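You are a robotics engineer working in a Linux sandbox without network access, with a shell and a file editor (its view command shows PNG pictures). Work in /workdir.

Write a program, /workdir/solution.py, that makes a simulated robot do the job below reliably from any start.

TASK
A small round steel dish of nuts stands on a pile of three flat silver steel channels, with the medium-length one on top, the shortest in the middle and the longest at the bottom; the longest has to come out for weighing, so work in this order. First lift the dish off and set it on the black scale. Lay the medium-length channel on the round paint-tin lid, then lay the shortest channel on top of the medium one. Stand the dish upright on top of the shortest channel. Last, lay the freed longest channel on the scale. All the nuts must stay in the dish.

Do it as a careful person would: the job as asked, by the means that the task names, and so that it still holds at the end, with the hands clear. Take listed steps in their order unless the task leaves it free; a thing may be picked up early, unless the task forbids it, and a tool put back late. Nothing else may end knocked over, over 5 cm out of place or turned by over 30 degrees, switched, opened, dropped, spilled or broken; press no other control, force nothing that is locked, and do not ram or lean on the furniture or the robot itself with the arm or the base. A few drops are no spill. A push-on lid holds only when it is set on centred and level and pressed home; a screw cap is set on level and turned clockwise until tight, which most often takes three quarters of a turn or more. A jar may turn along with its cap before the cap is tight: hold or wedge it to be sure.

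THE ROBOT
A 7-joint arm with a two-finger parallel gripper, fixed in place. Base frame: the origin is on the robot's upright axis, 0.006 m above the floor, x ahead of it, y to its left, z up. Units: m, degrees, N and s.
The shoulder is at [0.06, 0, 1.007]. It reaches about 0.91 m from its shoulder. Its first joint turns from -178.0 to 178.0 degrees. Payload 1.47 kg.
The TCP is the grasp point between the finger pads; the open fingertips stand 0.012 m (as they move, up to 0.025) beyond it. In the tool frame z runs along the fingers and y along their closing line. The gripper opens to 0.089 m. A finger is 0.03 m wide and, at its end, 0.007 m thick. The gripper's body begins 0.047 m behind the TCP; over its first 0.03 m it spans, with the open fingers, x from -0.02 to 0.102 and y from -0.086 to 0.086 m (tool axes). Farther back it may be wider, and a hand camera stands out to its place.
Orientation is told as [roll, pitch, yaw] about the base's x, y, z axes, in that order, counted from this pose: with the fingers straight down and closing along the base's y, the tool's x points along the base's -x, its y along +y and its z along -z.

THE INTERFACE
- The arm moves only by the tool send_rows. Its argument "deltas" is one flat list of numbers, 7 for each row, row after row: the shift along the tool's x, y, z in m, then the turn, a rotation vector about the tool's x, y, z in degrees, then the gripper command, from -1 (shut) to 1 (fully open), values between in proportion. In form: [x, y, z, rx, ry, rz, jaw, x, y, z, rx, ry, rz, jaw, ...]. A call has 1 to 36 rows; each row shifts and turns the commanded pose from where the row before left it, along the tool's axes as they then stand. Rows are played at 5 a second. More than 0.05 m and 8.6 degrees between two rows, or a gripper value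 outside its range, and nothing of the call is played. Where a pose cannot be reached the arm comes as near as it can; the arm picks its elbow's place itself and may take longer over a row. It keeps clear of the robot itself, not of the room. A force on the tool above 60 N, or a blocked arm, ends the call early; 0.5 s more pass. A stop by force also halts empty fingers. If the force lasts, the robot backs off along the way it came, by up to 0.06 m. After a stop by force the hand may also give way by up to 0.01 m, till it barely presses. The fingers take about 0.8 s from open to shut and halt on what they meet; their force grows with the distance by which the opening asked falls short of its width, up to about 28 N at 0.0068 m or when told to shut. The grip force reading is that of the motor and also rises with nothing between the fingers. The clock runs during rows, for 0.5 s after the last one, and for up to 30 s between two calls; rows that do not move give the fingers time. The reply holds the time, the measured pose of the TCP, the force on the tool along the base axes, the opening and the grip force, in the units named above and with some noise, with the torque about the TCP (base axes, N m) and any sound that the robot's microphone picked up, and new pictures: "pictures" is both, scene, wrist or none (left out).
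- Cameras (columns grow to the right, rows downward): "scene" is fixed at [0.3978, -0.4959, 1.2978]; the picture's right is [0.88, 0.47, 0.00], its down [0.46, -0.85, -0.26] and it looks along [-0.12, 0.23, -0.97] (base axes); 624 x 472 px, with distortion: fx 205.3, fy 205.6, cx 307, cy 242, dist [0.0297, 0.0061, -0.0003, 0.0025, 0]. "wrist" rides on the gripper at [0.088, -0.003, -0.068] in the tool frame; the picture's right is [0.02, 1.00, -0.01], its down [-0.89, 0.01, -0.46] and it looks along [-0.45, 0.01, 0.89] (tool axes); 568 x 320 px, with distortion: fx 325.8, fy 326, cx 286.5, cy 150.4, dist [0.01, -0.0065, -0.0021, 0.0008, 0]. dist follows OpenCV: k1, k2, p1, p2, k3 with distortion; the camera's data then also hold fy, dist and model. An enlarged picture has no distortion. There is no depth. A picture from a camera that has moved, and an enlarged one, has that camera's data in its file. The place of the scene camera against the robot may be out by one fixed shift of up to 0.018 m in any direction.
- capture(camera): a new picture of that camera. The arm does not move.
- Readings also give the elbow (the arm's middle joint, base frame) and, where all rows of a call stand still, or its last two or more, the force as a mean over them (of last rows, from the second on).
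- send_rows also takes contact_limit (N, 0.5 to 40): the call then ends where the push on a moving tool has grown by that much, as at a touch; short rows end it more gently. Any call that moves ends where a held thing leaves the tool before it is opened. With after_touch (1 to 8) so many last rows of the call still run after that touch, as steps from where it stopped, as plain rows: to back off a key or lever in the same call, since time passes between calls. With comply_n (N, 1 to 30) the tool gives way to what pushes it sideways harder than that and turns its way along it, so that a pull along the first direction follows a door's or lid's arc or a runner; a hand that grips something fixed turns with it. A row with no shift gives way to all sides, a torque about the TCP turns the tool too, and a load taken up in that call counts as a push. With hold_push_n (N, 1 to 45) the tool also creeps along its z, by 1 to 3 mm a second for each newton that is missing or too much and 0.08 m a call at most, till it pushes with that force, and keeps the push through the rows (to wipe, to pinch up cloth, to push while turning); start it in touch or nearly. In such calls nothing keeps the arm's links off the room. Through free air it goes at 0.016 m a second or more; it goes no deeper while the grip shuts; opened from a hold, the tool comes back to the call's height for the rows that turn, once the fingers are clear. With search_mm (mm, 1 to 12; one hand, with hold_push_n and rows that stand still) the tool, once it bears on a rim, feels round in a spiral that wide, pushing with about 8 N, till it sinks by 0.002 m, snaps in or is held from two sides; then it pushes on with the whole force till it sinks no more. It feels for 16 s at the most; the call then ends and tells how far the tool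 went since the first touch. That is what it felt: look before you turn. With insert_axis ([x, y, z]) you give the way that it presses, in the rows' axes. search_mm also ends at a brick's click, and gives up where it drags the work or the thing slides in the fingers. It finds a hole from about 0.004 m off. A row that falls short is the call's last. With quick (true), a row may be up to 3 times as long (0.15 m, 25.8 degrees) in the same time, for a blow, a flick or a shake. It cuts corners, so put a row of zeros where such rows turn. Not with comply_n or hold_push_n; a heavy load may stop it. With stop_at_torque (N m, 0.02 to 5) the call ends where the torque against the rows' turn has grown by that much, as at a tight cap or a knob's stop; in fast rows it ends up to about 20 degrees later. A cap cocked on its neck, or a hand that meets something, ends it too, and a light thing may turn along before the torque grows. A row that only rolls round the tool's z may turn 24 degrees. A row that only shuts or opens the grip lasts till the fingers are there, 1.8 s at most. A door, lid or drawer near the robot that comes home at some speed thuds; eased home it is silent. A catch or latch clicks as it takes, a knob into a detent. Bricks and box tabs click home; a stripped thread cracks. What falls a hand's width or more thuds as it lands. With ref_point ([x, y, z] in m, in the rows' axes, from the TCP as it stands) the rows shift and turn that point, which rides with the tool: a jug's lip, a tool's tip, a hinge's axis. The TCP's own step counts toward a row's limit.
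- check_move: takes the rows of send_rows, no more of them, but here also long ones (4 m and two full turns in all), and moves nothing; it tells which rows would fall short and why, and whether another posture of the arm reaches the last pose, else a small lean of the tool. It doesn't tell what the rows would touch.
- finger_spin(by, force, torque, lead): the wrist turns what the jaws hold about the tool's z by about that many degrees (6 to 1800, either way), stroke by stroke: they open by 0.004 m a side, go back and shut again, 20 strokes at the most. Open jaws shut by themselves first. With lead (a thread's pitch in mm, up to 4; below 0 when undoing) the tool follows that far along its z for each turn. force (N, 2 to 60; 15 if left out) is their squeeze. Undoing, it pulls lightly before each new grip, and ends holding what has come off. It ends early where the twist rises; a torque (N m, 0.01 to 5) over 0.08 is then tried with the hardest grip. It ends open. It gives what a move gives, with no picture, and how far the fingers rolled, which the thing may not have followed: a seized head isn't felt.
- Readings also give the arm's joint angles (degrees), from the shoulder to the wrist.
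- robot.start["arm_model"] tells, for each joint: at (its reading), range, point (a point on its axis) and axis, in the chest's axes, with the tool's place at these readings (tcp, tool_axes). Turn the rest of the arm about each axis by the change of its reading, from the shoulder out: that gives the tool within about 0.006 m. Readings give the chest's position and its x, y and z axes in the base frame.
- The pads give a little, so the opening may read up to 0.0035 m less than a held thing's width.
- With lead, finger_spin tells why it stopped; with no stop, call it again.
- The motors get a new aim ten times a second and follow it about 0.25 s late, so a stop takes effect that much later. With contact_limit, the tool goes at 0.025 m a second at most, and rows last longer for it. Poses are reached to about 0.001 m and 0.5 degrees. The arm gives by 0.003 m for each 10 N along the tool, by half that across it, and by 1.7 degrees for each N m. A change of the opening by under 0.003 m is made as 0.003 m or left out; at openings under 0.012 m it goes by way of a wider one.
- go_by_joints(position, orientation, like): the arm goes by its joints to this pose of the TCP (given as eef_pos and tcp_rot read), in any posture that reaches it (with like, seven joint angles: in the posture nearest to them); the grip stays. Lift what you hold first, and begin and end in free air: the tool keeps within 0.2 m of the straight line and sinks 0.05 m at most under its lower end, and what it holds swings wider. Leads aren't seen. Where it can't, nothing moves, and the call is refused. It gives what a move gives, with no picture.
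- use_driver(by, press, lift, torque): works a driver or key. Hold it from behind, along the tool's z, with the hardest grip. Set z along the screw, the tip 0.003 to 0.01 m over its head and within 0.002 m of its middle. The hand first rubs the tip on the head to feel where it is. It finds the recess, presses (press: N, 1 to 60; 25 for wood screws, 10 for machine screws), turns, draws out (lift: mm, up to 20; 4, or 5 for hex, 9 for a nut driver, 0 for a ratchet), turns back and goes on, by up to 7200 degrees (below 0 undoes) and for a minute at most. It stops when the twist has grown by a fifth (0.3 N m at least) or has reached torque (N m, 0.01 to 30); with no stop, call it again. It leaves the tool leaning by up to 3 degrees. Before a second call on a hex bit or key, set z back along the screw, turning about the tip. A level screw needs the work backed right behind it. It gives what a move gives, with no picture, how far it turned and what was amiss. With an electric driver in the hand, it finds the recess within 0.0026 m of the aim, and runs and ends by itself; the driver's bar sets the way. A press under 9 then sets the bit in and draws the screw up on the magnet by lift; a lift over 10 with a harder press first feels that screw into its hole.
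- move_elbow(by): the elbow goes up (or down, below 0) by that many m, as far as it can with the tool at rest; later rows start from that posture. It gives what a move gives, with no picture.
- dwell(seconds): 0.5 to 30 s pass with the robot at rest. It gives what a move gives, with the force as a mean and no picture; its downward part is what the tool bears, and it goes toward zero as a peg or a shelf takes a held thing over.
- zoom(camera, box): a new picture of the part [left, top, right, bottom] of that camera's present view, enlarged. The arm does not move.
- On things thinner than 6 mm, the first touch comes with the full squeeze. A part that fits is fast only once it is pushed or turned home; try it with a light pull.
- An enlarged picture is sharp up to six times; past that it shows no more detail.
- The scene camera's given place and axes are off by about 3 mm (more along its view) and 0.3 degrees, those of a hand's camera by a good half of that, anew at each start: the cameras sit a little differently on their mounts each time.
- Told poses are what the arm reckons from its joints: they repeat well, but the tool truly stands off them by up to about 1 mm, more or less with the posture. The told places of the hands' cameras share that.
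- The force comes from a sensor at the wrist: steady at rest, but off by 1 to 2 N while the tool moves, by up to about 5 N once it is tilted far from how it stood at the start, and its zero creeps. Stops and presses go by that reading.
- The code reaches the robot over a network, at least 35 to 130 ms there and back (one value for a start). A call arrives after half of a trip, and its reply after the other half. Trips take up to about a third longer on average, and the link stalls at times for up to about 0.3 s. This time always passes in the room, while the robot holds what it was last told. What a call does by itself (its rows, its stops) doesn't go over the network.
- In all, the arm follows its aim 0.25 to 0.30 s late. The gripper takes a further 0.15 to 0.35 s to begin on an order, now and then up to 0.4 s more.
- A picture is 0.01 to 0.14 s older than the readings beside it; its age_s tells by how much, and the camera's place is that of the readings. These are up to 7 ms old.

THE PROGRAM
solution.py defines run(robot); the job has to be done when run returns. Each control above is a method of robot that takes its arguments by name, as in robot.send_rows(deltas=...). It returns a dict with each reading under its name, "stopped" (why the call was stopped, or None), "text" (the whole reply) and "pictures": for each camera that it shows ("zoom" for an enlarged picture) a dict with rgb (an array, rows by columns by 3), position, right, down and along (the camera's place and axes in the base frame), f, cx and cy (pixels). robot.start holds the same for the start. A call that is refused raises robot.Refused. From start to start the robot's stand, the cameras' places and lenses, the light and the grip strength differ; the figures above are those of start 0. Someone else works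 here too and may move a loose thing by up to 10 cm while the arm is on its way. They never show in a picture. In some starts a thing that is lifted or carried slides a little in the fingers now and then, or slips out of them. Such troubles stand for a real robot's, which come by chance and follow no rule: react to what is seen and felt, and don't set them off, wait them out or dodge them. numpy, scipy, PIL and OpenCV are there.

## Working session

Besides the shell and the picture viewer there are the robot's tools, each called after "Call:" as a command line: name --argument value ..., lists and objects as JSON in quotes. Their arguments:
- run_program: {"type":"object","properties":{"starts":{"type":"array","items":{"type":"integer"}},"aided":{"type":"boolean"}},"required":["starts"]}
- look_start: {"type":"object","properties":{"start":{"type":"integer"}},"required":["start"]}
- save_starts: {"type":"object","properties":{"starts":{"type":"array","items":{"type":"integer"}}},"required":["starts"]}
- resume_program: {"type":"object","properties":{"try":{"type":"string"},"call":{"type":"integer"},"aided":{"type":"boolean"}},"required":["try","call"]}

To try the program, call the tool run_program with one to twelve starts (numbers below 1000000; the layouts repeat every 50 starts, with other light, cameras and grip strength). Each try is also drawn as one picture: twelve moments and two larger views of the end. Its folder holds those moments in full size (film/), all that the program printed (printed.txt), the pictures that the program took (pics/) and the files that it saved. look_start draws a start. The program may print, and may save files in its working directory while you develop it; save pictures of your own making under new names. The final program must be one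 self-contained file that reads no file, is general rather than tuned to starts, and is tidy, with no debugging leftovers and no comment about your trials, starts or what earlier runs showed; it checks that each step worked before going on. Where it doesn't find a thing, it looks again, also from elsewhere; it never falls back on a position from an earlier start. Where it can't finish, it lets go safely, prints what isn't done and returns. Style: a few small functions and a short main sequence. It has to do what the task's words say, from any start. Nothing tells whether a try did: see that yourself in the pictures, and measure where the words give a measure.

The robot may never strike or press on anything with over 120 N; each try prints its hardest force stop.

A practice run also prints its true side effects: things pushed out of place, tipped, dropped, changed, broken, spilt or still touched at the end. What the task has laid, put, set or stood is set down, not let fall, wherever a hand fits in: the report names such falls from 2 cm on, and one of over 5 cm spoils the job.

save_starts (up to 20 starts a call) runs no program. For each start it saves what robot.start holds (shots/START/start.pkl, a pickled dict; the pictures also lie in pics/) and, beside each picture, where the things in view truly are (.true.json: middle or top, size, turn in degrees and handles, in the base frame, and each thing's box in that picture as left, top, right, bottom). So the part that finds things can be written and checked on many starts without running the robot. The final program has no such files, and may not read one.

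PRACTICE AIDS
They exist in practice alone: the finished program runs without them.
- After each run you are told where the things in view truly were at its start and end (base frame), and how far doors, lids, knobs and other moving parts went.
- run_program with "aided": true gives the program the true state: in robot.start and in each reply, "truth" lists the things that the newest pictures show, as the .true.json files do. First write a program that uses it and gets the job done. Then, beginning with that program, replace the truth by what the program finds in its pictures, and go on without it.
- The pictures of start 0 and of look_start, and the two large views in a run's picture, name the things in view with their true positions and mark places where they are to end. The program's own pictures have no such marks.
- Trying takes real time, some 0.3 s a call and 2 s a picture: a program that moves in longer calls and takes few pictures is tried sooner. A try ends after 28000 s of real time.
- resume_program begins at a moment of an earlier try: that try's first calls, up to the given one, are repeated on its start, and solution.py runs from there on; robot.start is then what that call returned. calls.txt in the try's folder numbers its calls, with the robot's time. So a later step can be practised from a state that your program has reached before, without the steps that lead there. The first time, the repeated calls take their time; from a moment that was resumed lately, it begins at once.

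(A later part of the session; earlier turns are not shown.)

Call:
run_program --starts '[20,21,22,23,24,25,26,27,28,29,30,31]'

```text
start 20: the program ran to its end; ended at 294 s after 134 calls; force stops 0; side effects: none; picture: runs/025_start20/film.png
truly, at the start (base frame, m): nut dish middle [0.355, -0.494, 0.832], turned -141.0 degrees; parts scale pan top [0.557, -0.339, 0.788], turned -147.0 degrees; punched channel middle [0.355, -0.494, 0.81], turned -141.0 degrees; paint tin lid middle [0.195, -0.668, 0.776], turned -153.0 degrees; punched channel middle [0.355, -0.494, 0.794], turned -141.0 degrees; punched channel middle [0.355, -0.494, 0.778], turned -141.0 degrees; nut middle [0.334, -0.491, 0.825], turned -156.0 degrees; nut middle [0.347, -0.474, 0.825], turned -179.0 degrees; nut middle [0.338, -0.507, 0.825], turned 89.0 degrees; nut middle [0.369, -0.478, 0.825], turned 158.0 degrees; nut middle [0.359, -0.514, 0.825], turned 112.0 degrees; nut middle [0.375, -0.499, 0.825], turned 135.0 degrees; parts scale tare button middle [0.455, -0.281, 0.789], slid to -0.0 (shut 0.0, open 0.002)
truly, at the end (base frame, m): nut dish middle [0.193, -0.666, 0.826], turned -157.0 degrees; parts scale pan top [0.557, -0.339, 0.788], turned -147.0 degrees; punched channel middle [0.196, -0.664, 0.787], turned -100.0 degrees; paint tin lid middle [0.195, -0.668, 0.776], turned -153.0 degrees; punched channel middle [0.557, -0.34, 0.796], turned -147.0 degrees; parts scale tare button middle [0.455, -0.281, 0.789], slid to -0.0 (shut 0.0, open 0.002); nut middle [0.191, -0.646, 0.818], turned 166.0 degrees; nut middle [0.173, -0.659, 0.818], turned -169.0 degrees; nut middle [0.21, -0.656, 0.818], turned 142.0 degrees; nut middle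 [0.173, -0.674, 0.819], turned 75.0 degrees; nut middle [0.209, -0.678, 0.819], turned 119.0 degrees; nut middle [0.189, -0.687, 0.819], turned 96.0 degrees
truly, parts that move: parts scale tare button slides from 0 (shut) to 2 (open) mm: -0 at the start, -0 to -0 on the way, -0 at the end

start 21: the program ran to its end; ended at 298 s after 134 calls; force stops 0; side effects: none; picture: runs/025_start21/film.png
truly, at the start (base frame, m): nut dish middle [0.479, -0.487, 0.817], turned -139.0 degrees; parts scale pan top [0.676, -0.344, 0.773], turned -128.0 degrees; punched channel middle [0.479, -0.487, 0.795], turned -139.0 degrees; paint tin lid middle [0.304, -0.625, 0.76], turned -161.0 degrees; punched channel middle [0.479, -0.487, 0.779], turned -139.0 degrees; punched channel middle [0.479, -0.487, 0.763], turned -139.0 degrees
truly, at the end (base frame, m): nut dish middle [0.301, -0.618, 0.81], turned -157.0 degrees; parts scale pan top [0.676, -0.344, 0.773], turned -128.0 degrees; punched channel middle [0.305, -0.621, 0.771], turned -90.0 degrees; paint tin lid middle [0.304, -0.625, 0.76], turned -161.0 degrees; punched channel middle [0.676, -0.347, 0.781], turned -94.0 degrees; parts scale tare button middle [0.56, -0.323, 0.774], slid to -0.0 (shut 0.0, open 0.002)
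truly, parts that move: parts scale tare button slides from 0 (shut) to 2 (open) mm: -0 at the start, -0 to -0 on the way, -0 at the end

start 22: the program ran to its end; ended at 284 s after 134 calls; force stops 0; side effects: none; picture: runs/025_start22/film.png
truly, at the start (base frame, m): nut dish middle [0.457, -0.464, 0.819], turned -137.0 degrees; parts scale pan top [0.657, -0.308, 0.775], turned -141.0 degrees; punched channel middle [0.457, -0.464, 0.797], turned -137.0 degrees; paint tin lid middle [0.305, -0.667, 0.764], turned -169.0 degrees; punched channel middle [0.457, -0.464, 0.781], turned -137.0 degrees; punched channel middle [0.457, -0.464, 0.765], turned -137.0 degrees
truly, at the end (base frame, m): nut dish middle [0.307, -0.661, 0.813], turned -148.0 degrees; parts scale pan top [0.657, -0.308, 0.775], turned -141.0 degrees; punched channel middle [0.304, -0.661, 0.775], turned -92.0 degrees; paint tin lid middle [0.305, -0.667, 0.764], turned -169.0 degrees; punched channel middle [0.657, -0.308, 0.783], turned -106.0 degrees; parts scale tare button middle [0.549, -0.261, 0.776], slid to -0.0 (shut 0.0, open 0.002)
truly, parts that move: parts scale tare button slides from 0 (shut) to 2 (open) mm: -0 at the start, -0 to -0 on the way, -0 at the end

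start 23: the program ran to its end; ended at 293 s after 134 calls; force stops 0; side effects: none; picture: runs/025_start23/film.png
truly, at the start (base frame, m): nut dish middle [0.51, -0.379, 0.831], turned -129.0 degrees; parts scale pan top [0.688, -0.201, 0.787], turned -122.0 degrees; punched channel middle [0.51, -0.379, 0.809], turned -129.0 degrees; paint tin lid middle [0.346, -0.609, 0.775], turned 177.0 degrees; punched channel middle [0.51, -0.379, 0.793], turned -129.0 degrees; punched channel middle [0.51, -0.379, 0.777], turned -129.0 degrees; nut middle [0.489, -0.381, 0.824], turned -144.0 degrees; nut middle [0.497, -0.395, 0.824], turned 101.0 degrees; nut middle [0.498, -0.362, 0.824], turned -167.0 degrees; nut middle [0.519, -0.398, 0.824], turned 124.0 degrees; nut middle [0.52, -0.361, 0.824], turned 170.0 degrees; nut middle [0.531, -0.38, 0.824], turned 147.0 degrees; parts scale tare button middle [0.571, -0.193, 0.788], slid to -0.0 (shut 0.0, open 0.002)
truly, at the end (base frame, m): nut dish middle [0.346, -0.607, 0.825], turned -155.0 degrees; parts scale pan top [0.688, -0.201, 0.787], turned -122.0 degrees; punched channel middle [0.345, -0.605, 0.786], turned -87.0 degrees; paint tin lid middle [0.347, -0.61, 0.775], turned 177.0 degrees; punched channel middle [0.689, -0.203, 0.795], turned -105.0 degrees; nut middle [0.342, -0.585, 0.817], turned 168.0 degrees; nut middle [0.325, -0.599, 0.817], turned -169.0 degrees; nut middle [0.362, -0.594, 0.818], turned 144.0 degrees; nut middle [0.327, -0.616, 0.817], turned 76.0 degrees; nut middle [0.364, -0.616, 0.818], turned 122.0 degrees; nut middle [0.345, -0.627, 0.818], turned 99.0 degrees; parts scale tare button middle [0.571, -0.193, 0.788], slid to -0.0 (shut 0.0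, open 0.002)
truly, parts that move: parts scale tare button slides from 0 (shut) to 2 (open) mm: -0 at the start, -0 to -0 on the way, -0 at the end

start 24: the program ran to its end; ended at 295 s after 134 calls; force stops 0; side effects: none; picture: runs/025_start24/film.png
truly, at the start (base frame, m): nut dish middle [0.474, -0.493, 0.813], turned -138.0 degrees; parts scale pan top [0.66, -0.34, 0.768], turned -131.0 degrees; punched channel middle [0.474, -0.493, 0.79], turned -138.0 degrees; paint tin lid middle [0.279, -0.715, 0.756], turned -94.0 degrees; punched channel middle [0.474, -0.493, 0.774], turned -138.0 degrees; punched channel middle [0.474, -0.493, 0.758], turned -138.0 degrees; nut middle [0.453, -0.492, 0.806], turned -153.0 degrees; nut middle [0.458, -0.507, 0.806], turned 92.0 degrees; nut middle [0.479, -0.513, 0.806], turned 115.0 degrees; parts scale tare button middle [0.546, -0.313, 0.769], slid to -0.0 (shut 0.0, open 0.002); parts scale middle [0.647, -0.328, 0.759], turned -131.0 degrees
truly, at the end (base frame, m): nut dish middle [0.28, -0.717, 0.806], turned -155.0 degrees; parts scale pan top [0.66, -0.34, 0.768], turned -131.0 degrees; punched channel middle [0.278, -0.713, 0.768], turned -94.0 degrees; paint tin lid middle [0.278, -0.716, 0.756], turned -94.0 degrees; punched channel middle [0.277, -0.715, 0.784], turned -49.0 degrees; punched channel middle [0.659, -0.341, 0.776], turned -113.0 degrees
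truly, parts that move: parts scale tare button slides from 0 (shut) to 2 (open) mm: -0 at the start, -0 to -0 on the way, -0 at the end

start 25: the program ran to its end; ended at 297 s after 134 calls; force stops 0; side effects: none; picture: runs/025_start25/film.png
truly, at the start (base frame, m): nut dish middle [0.496, -0.476, 0.82], turned -134.0 degrees; parts scale pan top [0.695, -0.315, 0.776], turned -126.0 degrees; punched channel middle [0.496, -0.476, 0.798], turned -134.0 degrees; paint tin lid middle [0.305, -0.713, 0.763], turned 178.0 degrees; punched channel middle [0.496, -0.476, 0.782], turned -134.0 degrees; punched channel middle [0.496, -0.476, 0.766], turned -134.0 degrees; parts scale tare button middle [0.579, -0.298, 0.777], slid to -0.0 (shut 0.0, open 0.002); nut middle [0.486, -0.458, 0.813], turned -172.0 degrees; nut middle [0.508, -0.459, 0.813], turned 165.0 degrees; nut middle [0.475, -0.476, 0.813], turned -149.0 degrees; nut middle [0.517, -0.479, 0.813], turned 142.0 degrees; nut middle [0.481, -0.491, 0.813], turned 96.0 degrees; parts scale middle [0.68, -0.305, 0.767], turned -126.0 degrees; nut middle [0.503, -0.496, 0.813], turned 119.0 degrees
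truly, at the end (base frame, m): nut dish middle [0.304, -0.71, 0.813], turned -156.0 degrees; parts scale pan top [0.695, -0.315, 0.776], turned -126.0 degrees; punched channel middle [0.307, -0.707, 0.775], turned -93.0 degrees; paint tin lid middle [0.305, -0.713, 0.763], turned 178.0 degrees; punched channel middle [0.305, -0.707, 0.791], turned -47.0 degrees; punched channel middle [0.694, -0.316, 0.784], turned -92.0 degrees; parts scale tare button middle [0.579, -0.298, 0.777], slid to -0.0 (shut 0.0, open 0.002)
truly, parts that move: parts scale tare button slides from 0 (shut) to 2 (open) mm: -0 at the start, -0 to -0 on the way, -0 at the end

start 26: the program ran to its end; ended at 293 s after 134 calls; force stops 0; side effects: none; picture: runs/025_start26/film.png
truly, at the start (base frame, m): nut dish middle [0.399, -0.517, 0.82], turned -141.0 degrees; parts scale pan top [0.609, -0.384, 0.776], turned -124.0 degrees; punched channel middle [0.399, -0.517, 0.798], turned -141.0 degrees; paint tin lid middle [0.177, -0.715, 0.764], turned -134.0 degrees; punched channel middle [0.399, -0.517, 0.782], turned -141.0 degrees; punched channel middle [0.399, -0.517, 0.766], turned -141.0 degrees; parts scale tare button middle [0.492, -0.371, 0.777], slid to -0.0 (shut 0.0, open 0.002); nut middle [0.391, -0.498, 0.813], turned -179.0 degrees; nut middle [0.413, -0.502, 0.813], turned 158.0 degrees; nut middle [0.378, -0.515, 0.813], turned -156.0 degrees; parts scale middle [0.594, -0.374, 0.767], turned -124.0 degrees; nut middle [0.419, -0.523, 0.813], turned 135.0 degrees; nut middle [0.382, -0.531, 0.813], turned 89.0 degrees; nut middle [0.403, -0.538, 0.813], turned 112.0 degrees
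truly, at the end (base frame, m): nut dish middle [0.174, -0.71, 0.813], turned -160.0 degrees; parts scale pan top [0.609, -0.384, 0.776], turned -124.0 degrees; punched channel middle [0.176, -0.71, 0.775], turned -103.0 degrees; paint tin lid middle [0.177, -0.716, 0.764], turned -134.0 degrees; punched channel middle [0.175, -0.71, 0.791], turned -58.0 degrees; punched channel middle [0.608, -0.384, 0.784], turned -124.0 degrees; parts scale tare button middle [0.492, -0.371, 0.777], slid to -0.0 (shut 0.0, open 0.002); nut middle [0.17, -0.69, 0.806], turned 161.0 degrees; nut middle [0.151, -0.7, 0.805], turned -177.0 degrees; nut middle [0.188, -0.702, 0.807], turned 137.0 degrees; nut middle [0.147, -0.716, 0.805], turned 67.0 degrees
truly, parts that move: parts scale tare button slides from 0 (shut) to 2 (open) mm: -0 at the start, -0 to -0 on the way, -0 at the end

start 27: the program ran to its end; ended at 297 s after 134 calls; force stops 0; side effects: none; picture: runs/025_start27/film.png
truly, at the start (base frame, m): nut dish middle [0.462, -0.429, 0.828], turned -134.0 degrees; parts scale pan top [0.639, -0.258, 0.783], turned -140.0 degrees; punched channel middle [0.462, -0.429, 0.805], turned -134.0 degrees; paint tin lid middle [0.276, -0.619, 0.771], turned -111.0 degrees; punched channel middle [0.462, -0.429, 0.789], turned -134.0 degrees; punched channel middle [0.462, -0.429, 0.773], turned -134.0 degrees; nut middle [0.452, -0.411, 0.82], turned -172.0 degrees; nut middle [0.474, -0.412, 0.82], turned 165.0 degrees; nut middle [0.441, -0.43, 0.82], turned -149.0 degrees; nut middle [0.483, -0.432, 0.82], turned 142.0 degrees; nut middle [0.447, -0.445, 0.82], turned 96.0 degrees; nut middle [0.469, -0.449, 0.82], turned 119.0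 degrees; parts scale tare button middle [0.53, -0.214, 0.784], slid to -0.0 (shut 0.0, open 0.002); parts scale middle [0.627, -0.244, 0.774], turned -140.0 degrees
truly, at the end (base frame, m): nut dish middle [0.276, -0.616, 0.82], turned -149.0 degrees; parts scale pan top [0.639, -0.258, 0.783], turned -140.0 degrees; punched channel middle [0.275, -0.615, 0.782], turned -93.0 degrees; paint tin lid middle [0.276, -0.62, 0.771], turned -111.0 degrees; punched channel middle [0.638, -0.258, 0.791], turned -123.0 degrees; nut middle [0.272, -0.595, 0.812], turned 174.0 degrees; nut middle [0.254, -0.61, 0.813], turned -165.0 degrees; nut middle [0.292, -0.602, 0.813], turned 149.0 degrees; nut middle [0.253, -0.625, 0.813], turned 78.0 degrees; nut middle [0.292, -0.625, 0.814], turned 125.0 degrees; nut middle [0.271, -0.636, 0.814], turned 100.0 degrees; parts scale tare button middle [0.53, -0.214, 0.784], slid to -0.0 (shut 0.0, open 0.002)
truly, parts that move: parts scale tare button slides from 0 (shut) to 2 (open) mm: -0 at the start, -0 to -0 on the way, -0 at the end

start 28: the program ran to its end; ended at 299 s after 134 calls; force stops 0; side effects: none; picture: runs/025_start28/film.png
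truly, at the start (base frame, m): nut dish middle [0.42, -0.466, 0.824], turned -138.0 degrees; parts scale pan top [0.608, -0.315, 0.779], turned -155.0 degrees; punched channel middle [0.42, -0.466, 0.801], turned -138.0 degrees; paint tin lid middle [0.193, -0.601, 0.766], turned -113.0 degrees; punched channel middle [0.42, -0.466, 0.785], turned -138.0 degrees; punched channel middle [0.42, -0.466, 0.769], turned -138.0 degrees; parts scale tare button middle [0.515, -0.243, 0.78], slid to -0.0 (shut 0.0, open 0.002); parts scale middle [0.601, -0.299, 0.77], turned -155.0 degrees; nut middle [0.412, -0.447, 0.816], turned -176.0 degrees; nut middle [0.434, -0.45, 0.816], turned 161.0 degrees; nut middle [0.4, -0.465, 0.816], turned -153.0 degrees; nut middle [0.441, -0.471, 0.816], turned 138.0 degrees; nut middle [0.405, -0.481, 0.816], turned 92.0 degrees; nut middle [0.426, -0.487, 0.816], turned 115.0 degrees
truly, at the end (base frame, m): 
truly, parts that move: parts scale tare button slides from 0 (shut) to 2 (open) mm: -0 at the start, -0 to -0 on the way, -0 at the end

start 29: the program ran to its end; ended at 299 s after 134 calls; force stops 0; side effects: none; picture: runs/025_start29/film.png
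truly, at the start (base frame, m): nut dish middle [0.421, -0.443, 0.818], turned -134.0 degrees; parts scale pan top [0.611, -0.278, 0.774], turned -149.0 degrees; punched channel middle [0.421, -0.443, 0.796], turned -134.0 degrees; paint tin lid middle [0.265, -0.658, 0.762], turned -169.0 degrees; punched channel middle [0.421, -0.443, 0.78], turned -134.0 degrees; punched channel middle [0.421, -0.443, 0.764], turned -134.0 degrees; nut middle [0.4, -0.443, 0.811], turned -149.0 degrees; nut middle [0.411, -0.424, 0.811], turned -172.0 degrees; nut middle [0.407, -0.458, 0.811], turned 96.0 degrees; nut middle [0.433, -0.425, 0.811], turned 165.0 degrees; nut middle [0.428, -0.463, 0.811], turned 119.0 degrees; nut middle [0.442, -0.446, 0.811], turned 142.0 degrees; parts scale tare button middle [0.51, -0.217, 0.775], slid to -0.0 (shut 0.0, open 0.002); parts scale middle [0.602, -0.263, 0.765], turned -149.0 degrees
truly, at the end (base frame, m): nut dish middle [0.267, -0.657, 0.812], turned -154.0 degrees; parts scale pan top [0.611, -0.278, 0.774], turned -149.0 degrees; punched channel middle [0.264, -0.655, 0.774], turned -95.0 degrees; paint tin lid middle [0.265, -0.658, 0.762], turned -169.0 degrees; punched channel middle [0.611, -0.278, 0.782], turned -149.0 degrees; nut middle [0.264, -0.638, 0.805], turned 170.0 degrees; parts scale tare button middle [0.51, -0.217, 0.775], slid to -0.0 (shut 0.0, open 0.002); nut middle [0.247, -0.652, 0.805], turned -165.0 degrees; nut middle [0.285, -0.647, 0.805], turned 145.0 degrees; nut middle [0.25, -0.67, 0.805], turned 81.0 degrees; nut middle [0.286, -0.671, 0.805], turned 122.0 degrees; nut middle [0.268, -0.683, 0.805], turned 98.0 degrees
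truly, parts that move: parts scale tare button slides from 0 (shut) to 2 (open) mm: -0 at the start, -0 to -0 on the way, -0 at the end

start 30: the program ran to its end; ended at 299 s after 134 calls; force stops 0; side effects: none; picture: runs/025_start30/film.png
truly, at the start (base frame, m): nut dish middle [0.504, -0.422, 0.829], turned -133.0 degrees; parts scale pan top [0.698, -0.25, 0.784], turned -141.0 degrees; punched channel middle [0.504, -0.422, 0.806], turned -133.0 degrees; paint tin lid middle [0.295, -0.56, 0.77], turned -104.0 degrees; punched channel middle [0.504, -0.422, 0.79], turned -133.0 degrees; punched channel middle [0.504, -0.422, 0.774], turned -133.0 degrees; parts scale tare button middle [0.59, -0.203, 0.785], slid to -0.0 (shut 0.0, open 0.002); nut middle [0.493, -0.404, 0.822], turned -171.0 degrees; nut middle [0.515, -0.405, 0.822], turned 166.0 degrees; nut middle [0.483, -0.423, 0.822], turned -148.0 degrees; nut middle [0.489, -0.438, 0.822], turned 97.0 degrees; nut middle [0.524, -0.425, 0.822], turned 143.0 degrees; nut middle [0.511, -0.442, 0.822], turned 120.0 degrees; parts scale middle [0.686, -0.236, 0.775], turned -141.0 degrees
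truly, at the end (base frame, m): 
truly, parts that move: parts scale tare button slides from 0 (shut) to 2 (open) mm: -0 at the start, -0 to -0 on the way, -0 at the end

start 31: the program ran to its end; ended at 289 s after 134 calls; force stops 0; side effects: none; picture: runs/025_start31/film.png
truly, at the start (base frame, m): nut dish middle [0.421, -0.525, 0.826], turned -139.0 degrees; parts scale pan top [0.635, -0.373, 0.782], turned -120.0 degrees; punched channel middle [0.421, -0.525, 0.804], turned -139.0 degrees; paint tin lid middle [0.226, -0.72, 0.77], turned 171.0 degrees; punched channel middle [0.421, -0.525, 0.788], turned -139.0 degrees; punched channel middle [0.421, -0.525, 0.772], turned -139.0 degrees
truly, at the end (base frame, m): nut dish middle [0.226, -0.713, 0.82], turned -157.0 degrees; parts scale pan top [0.635, -0.373, 0.782], turned -120.0 degrees; punched channel middle [0.225, -0.715, 0.781], turned -99.0 degrees; paint tin lid middle [0.225, -0.721, 0.77], turned 171.0 degrees; punched channel middle [0.635, -0.373, 0.79], turned -120.0 degrees; parts scale tare button middle [0.517, -0.368, 0.783], slid to -0.0 (shut 0.0, open 0.002); nut middle [0.223, -0.693, 0.812], turned 164.0 degrees; nut middle [0.204, -0.705, 0.811], turned -173.0 degrees; nut middle [0.242, -0.704, 0.812], turned 141.0 degrees
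truly, parts that move: parts scale tare button slides from 0 (shut) to 2 (open) mm: -0 at the start, -0 to -0 on the way, -0 at the end
```

```bash
cd /workdir && ls runs/025_start28/pics | grep -v json | tr '\n' ' ' | cut -c1-300; echo; cat runs/025_start*/printed.txt | head; python3 - <<'E'
import glob,cv2,numpy as np
def pics(s): return sorted(f for f in glob.glob(f'/workdir/runs/025_start{s}/pics/*wrist*') if not f.endswith('json'))
def tile(f,label):
    im=cv2.imread(f)[10:290,130:450]; im=cv2.resize(im,(240,210),interpolation=cv2.INTER_AREA); cv2.putText(im,label,(3,14),0,0.5,(0,0,255),2); return im
T=[]
for s in range(20,32):
    p=pics(s); T+=[tile(p[-1],f'{s}'),tile(p[-3],f'{s}')]
print(len(p))
cv2.imwrite('/workdir/final_end.png',np.vstack([np.hstack(T[i:i+6]) for i in range(0,24,6)]))
E
```

```text
000_scene.png 000_wrist.png 003_wrist.png 005_wrist.png 009_wrist.png 011_wrist.png 014_wrist.png 022_wrist.png 032_wrist.png 035_wrist.png 038_wrist.png 040_wrist.png 044_wrist.png 046_wrist.png 049_wrist.png 061_wrist.png 062_wrist.png 071_wrist.png 073_wrist.png 076_wrist.png 078_wrist.png 081_wr

42
```

View /workdir/final_end.png

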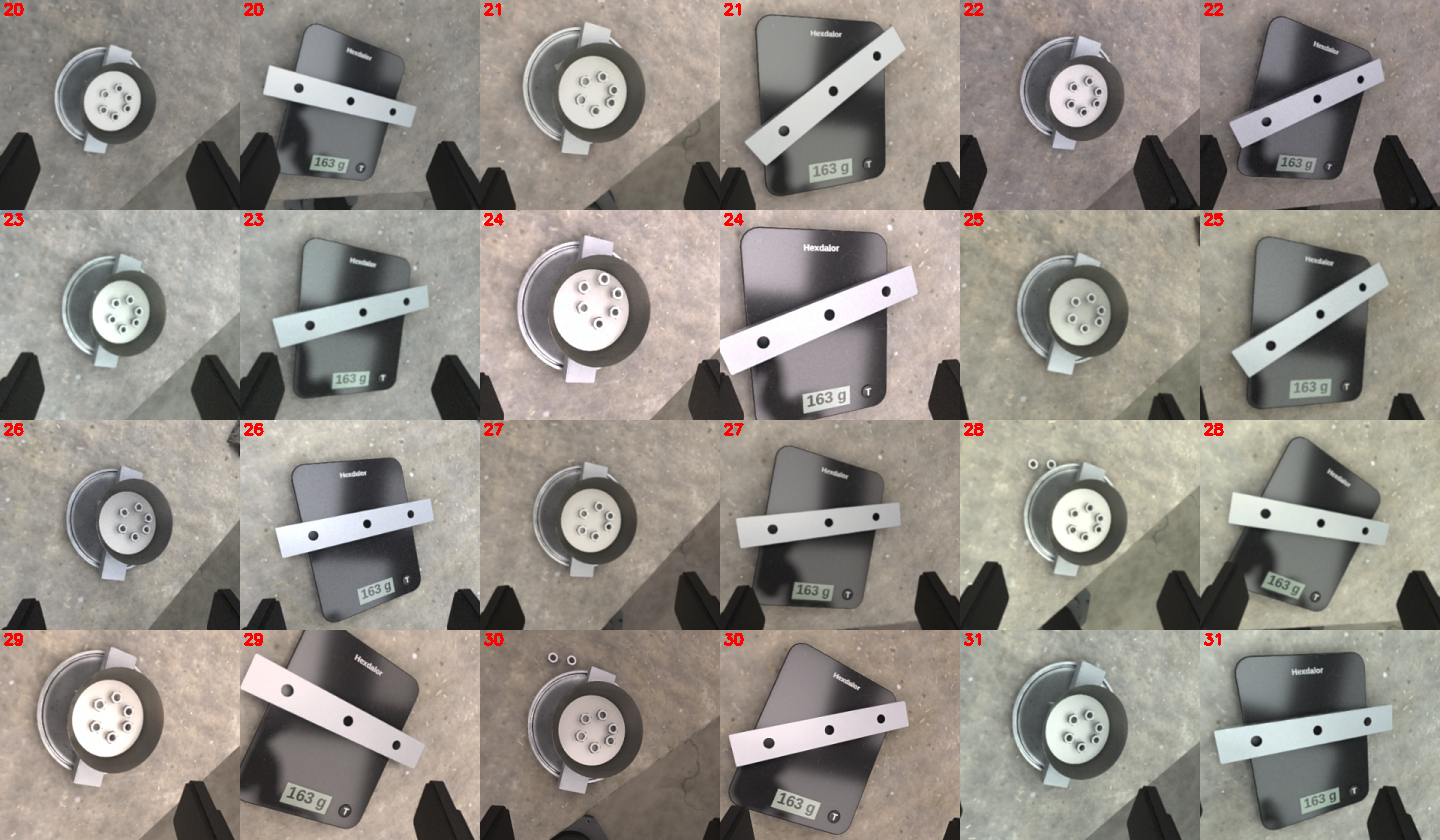

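View /workdir/runs/025_start28/film.png

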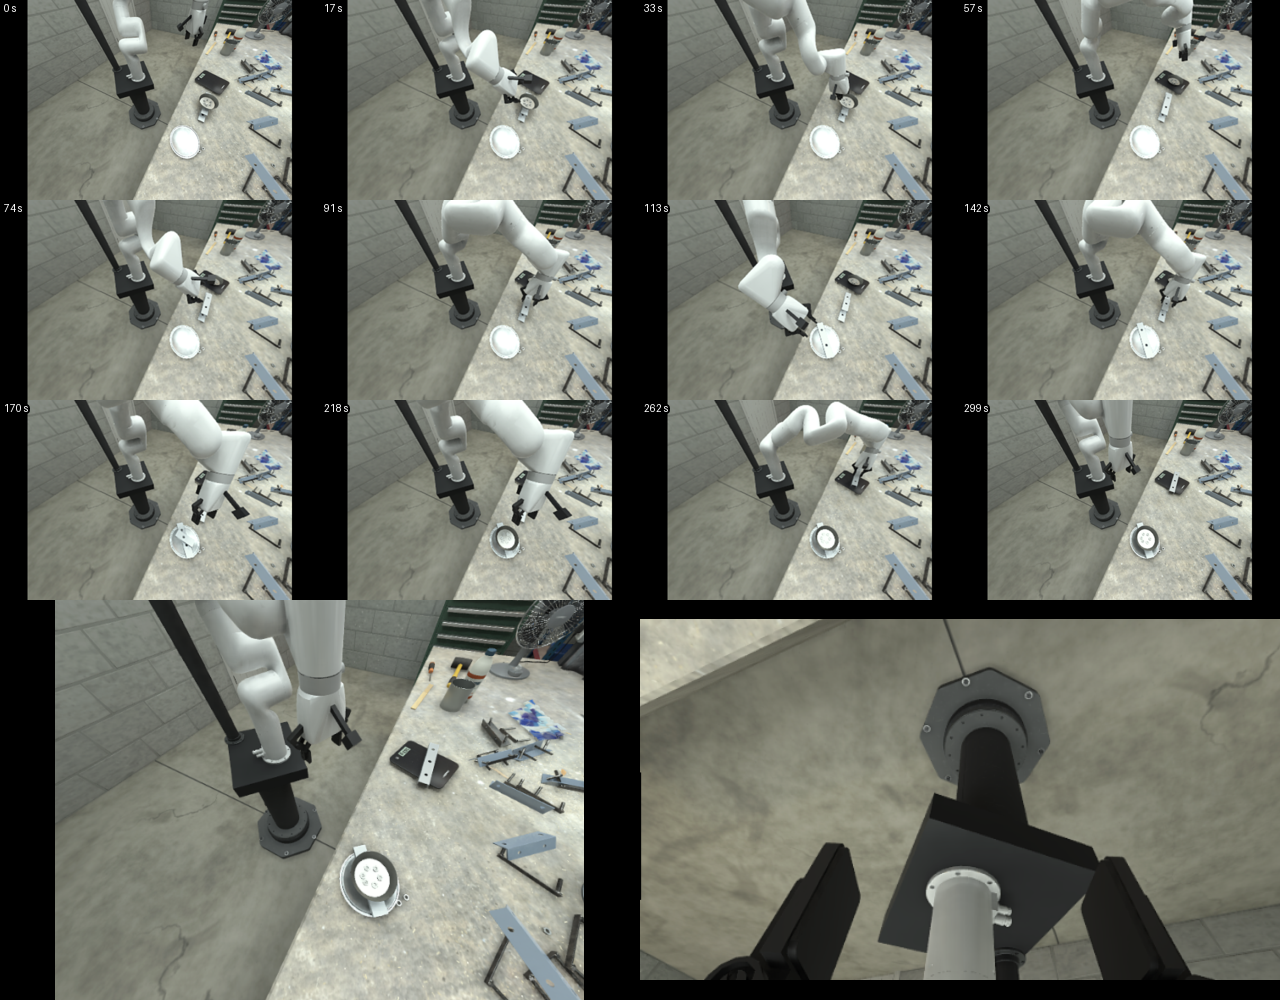

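View /workdir/runs/025_start30/film.png

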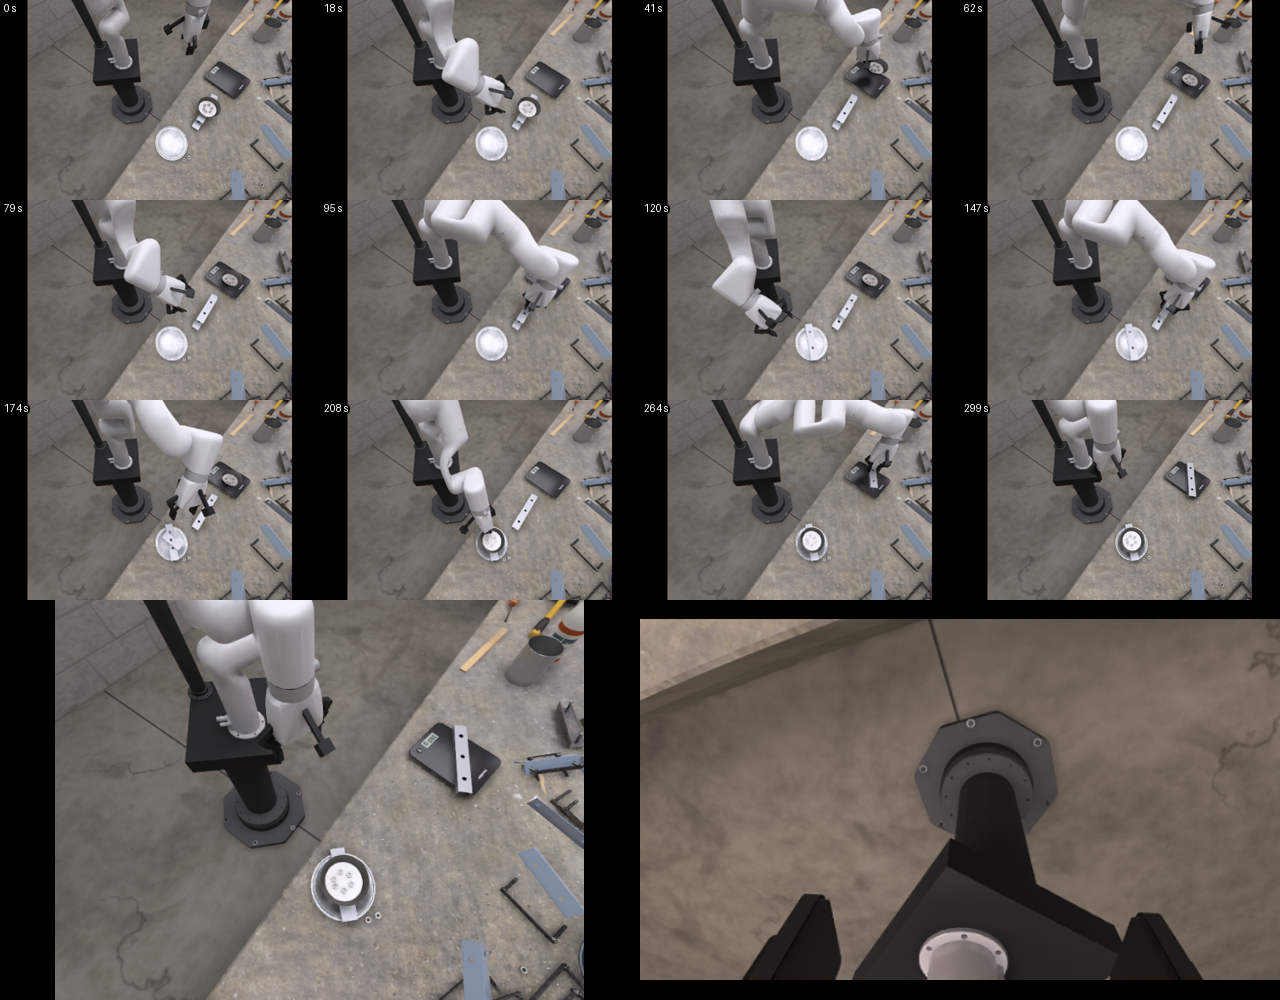

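Call:
run_program --starts '[32,33,34,35]'

```text
start 32: the program ran to its end; ended at 285 s after 134 calls; force stops 0; side effects: none; picture: runs/026_start32/film.png
truly, at the start (base frame, m): nut dish middle [0.484, -0.39, 0.827], turned -131.0 degrees; parts scale pan top [0.664, -0.226, 0.782], turned -147.0 degrees; punched channel middle [0.484, -0.39, 0.804], turned -131.0 degrees; paint tin lid middle [0.345, -0.617, 0.771], turned 173.0 degrees; punched channel middle [0.484, -0.39, 0.788], turned -131.0 degrees; punched channel middle [0.484, -0.39, 0.772], turned -131.0 degrees; parts scale tare button middle [0.561, -0.168, 0.784], slid to -0.0 (shut 0.0, open 0.002); parts scale middle [0.654, -0.211, 0.773], turned -147.0 degrees; nut middle [0.495, -0.372, 0.82], turned 168.0 degrees; nut middle [0.473, -0.372, 0.82], turned -169.0 degrees
truly, at the end (base frame, m): nut dish middle [0.345, -0.613, 0.821], turned -152.0 degrees; parts scale pan top [0.664, -0.226, 0.782], turned -147.0 degrees; punched channel middle [0.345, -0.612, 0.782], turned -87.0 degrees; paint tin lid middle [0.345, -0.617, 0.771], turned 173.0 degrees; punched channel middle [0.663, -0.226, 0.79], turned -130.0 degrees; nut middle [0.341, -0.593, 0.814], turned 170.0 degrees; nut middle [0.324, -0.607, 0.814], turned -167.0 degrees; nut middle [0.361, -0.601, 0.814], turned 147.0 degrees; nut middle [0.326, -0.623, 0.814], turned 78.0 degrees; nut middle [0.363, -0.622, 0.814], turned 124.0 degrees; nut middle [0.344, -0.634, 0.814], turned 101.0 degrees; parts scale tare button middle [0.561, -0.168, 0.784], slid to -0.0 (shut 0.0, open 0.002)
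truly, parts that move: parts scale tare button slides from 0 (shut) to 2 (open) mm: -0 at the start, -0 to -0 on the way, -0 at the end

start 33: the program ran to its end; ended at 292 s after 134 calls; force stops 0; side effects: none; picture: runs/026_start33/film.png
truly, at the start (base frame, m): nut dish middle [0.409, -0.483, 0.828], turned -136.0 degrees; parts scale pan top [0.586, -0.332, 0.783], turned -149.0 degrees; punched channel middle [0.409, -0.483, 0.805], turned -136.0 degrees; paint tin lid middle [0.219, -0.667, 0.771], turned -88.0 degrees; punched channel middle [0.409, -0.483, 0.789], turned -136.0 degrees; punched channel middle [0.409, -0.483, 0.773], turned -136.0 degrees; nut middle [0.388, -0.483, 0.82], turned -151.0 degrees; nut middle [0.394, -0.498, 0.82], turned 94.0 degrees; nut middle [0.399, -0.464, 0.82], turned -174.0 degrees; nut middle [0.415, -0.503, 0.82], turned 117.0 degrees; nut middle [0.421, -0.466, 0.82], turned 163.0 degrees; nut middle [0.429, -0.487, 0.82], turned 140.0 degrees
truly, at the end (base frame, m): nut dish middle [0.221, -0.662, 0.821], turned -156.0 degrees; parts scale pan top [0.586, -0.332, 0.783], turned -149.0 degrees; punched channel middle [0.22, -0.661, 0.782], turned -99.0 degrees; paint tin lid middle [0.219, -0.667, 0.771], turned -87.0 degrees; punched channel middle [0.586, -0.332, 0.791], turned -149.0 degrees; nut middle [0.218, -0.641, 0.813], turned 166.0 degrees; parts scale tare button middle [0.485, -0.271, 0.784], slid to -0.0 (shut 0.0, open 0.002); nut middle [0.201, -0.654, 0.813], turned -171.0 degrees; nut middle [0.238, -0.65, 0.813], turned 143.0 degrees; nut middle [0.201, -0.671, 0.813], turned 74.0 degrees; nut middle [0.239, -0.672, 0.814], turned 120.0 degrees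; nut middle [0.219, -0.683, 0.814], turned 96.0 degrees
truly, parts that move: parts scale tare button slides from 0 (shut) to 2 (open) mm: -0 at the start, -0 to -0 on the way, -0 at the end

start 34: the program ran to its end; ended at 288 s after 134 calls; force stops 0; side effects: none; picture: runs/026_start34/film.png
truly, at the start (base frame, m): nut dish middle [0.439, -0.521, 0.829], turned -139.0 degrees; parts scale pan top [0.655, -0.373, 0.784], turned -127.0 degrees; punched channel middle [0.439, -0.521, 0.806], turned -139.0 degrees; paint tin lid middle [0.302, -0.696, 0.772], turned -178.0 degrees; punched channel middle [0.439, -0.521, 0.79], turned -139.0 degrees; punched channel middle [0.439, -0.521, 0.774], turned -139.0 degrees; nut middle [0.418, -0.52, 0.822], turned -154.0 degrees; nut middle [0.43, -0.502, 0.822], turned -177.0 degrees; nut middle [0.423, -0.535, 0.822], turned 91.0 degrees; nut middle [0.452, -0.505, 0.822], turned 160.0 degrees; nut middle [0.444, -0.542, 0.822], turned 114.0 degrees; nut middle [0.459, -0.526, 0.822], turned 137.0 degrees; parts scale tare button middle [0.538, -0.354, 0.785], slid to -0.0 (shut 0.0, open 0.002)
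truly, at the end (base frame, m): nut dish middle [0.305, -0.694, 0.822], turned -149.0 degrees; parts scale pan top [0.655, -0.373, 0.784], turned -127.0 degrees; punched channel middle [0.302, -0.693, 0.783], turned -93.0 degrees; paint tin lid middle [0.302, -0.697, 0.772], turned -178.0 degrees; punched channel middle [0.303, -0.694, 0.799], turned -48.0 degrees; punched channel middle [0.654, -0.373, 0.792], turned -110.0 degrees; parts scale tare button middle [0.538, -0.354, 0.785], slid to -0.0 (shut 0.0, open 0.002); nut middle [0.3, -0.674, 0.814], turned 172.0 degrees; nut middle [0.283, -0.688, 0.815], turned -165.0 degrees; nut middle [0.321, -0.681, 0.814], turned 150.0 degrees
truly, parts that move: parts scale tare button slides from 0 (shut) to 2 (open) mm: -0 at the start, -0 to -0 on the way, -0 at the end

start 35: the program ran to its end; ended at 287 s after 134 calls; force stops 0; side effects: none; picture: runs/026_start35/film.png
truly, at the start (base frame, m): 
truly, at the end (base frame, m): nut dish middle [0.283, -0.581, 0.811], turned -150.0 degrees; parts scale pan top [0.67, -0.297, 0.774], turned -138.0 degrees; punched channel middle [0.284, -0.583, 0.772], turned -91.0 degrees; paint tin lid middle [0.285, -0.588, 0.761], turned -85.0 degrees; punched channel middle [0.67, -0.297, 0.782], turned -103.0 degrees; parts scale tare button middle [0.56, -0.256, 0.775], slid to -0.0 (shut 0.0, open 0.002)
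truly, parts that move: parts scale tare button slides from 0 (shut) to 2 (open) mm: -0 at the start, -0 to -0 on the way, -0 at the end
```

```bash
cd /workdir && cmp core.py solution.py && echo same && python3 - <<'E'
import glob,cv2,numpy as np
T=[]
for s in range(32,36):
    p=sorted(f for f in glob.glob(f'/workdir/runs/026_start{s}/pics/*wrist*') if not f.endswith('json'))
    for f in (p[-1],p[-3]):
        im=cv2.resize(cv2.imread(f)[10:290,130:450],(240,210),interpolation=cv2.INTER_AREA); cv2.putText(im,str(s),(3,14),0,0.5,(0,0,255),2); T.append(im)
cv2.imwrite('/workdir/final_end2.png',np.vstack([np.hstack(T[:4]),np.hstack(T[4:])]))
E
```

```text
same
```

View /workdir/final_end2.png

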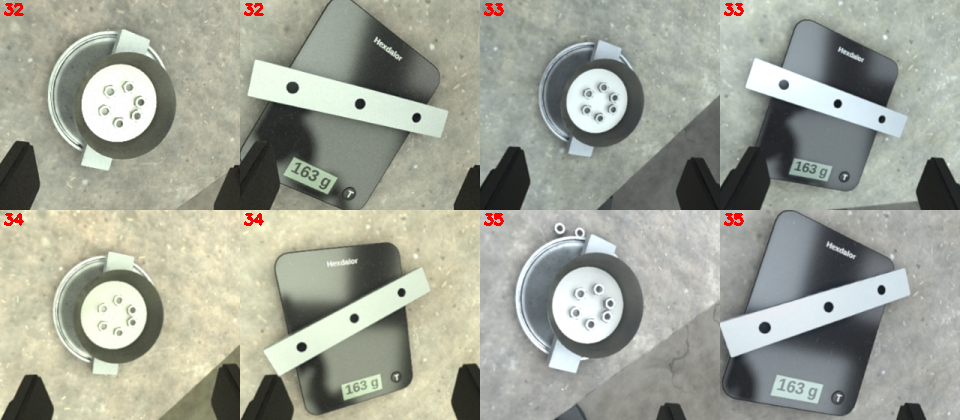

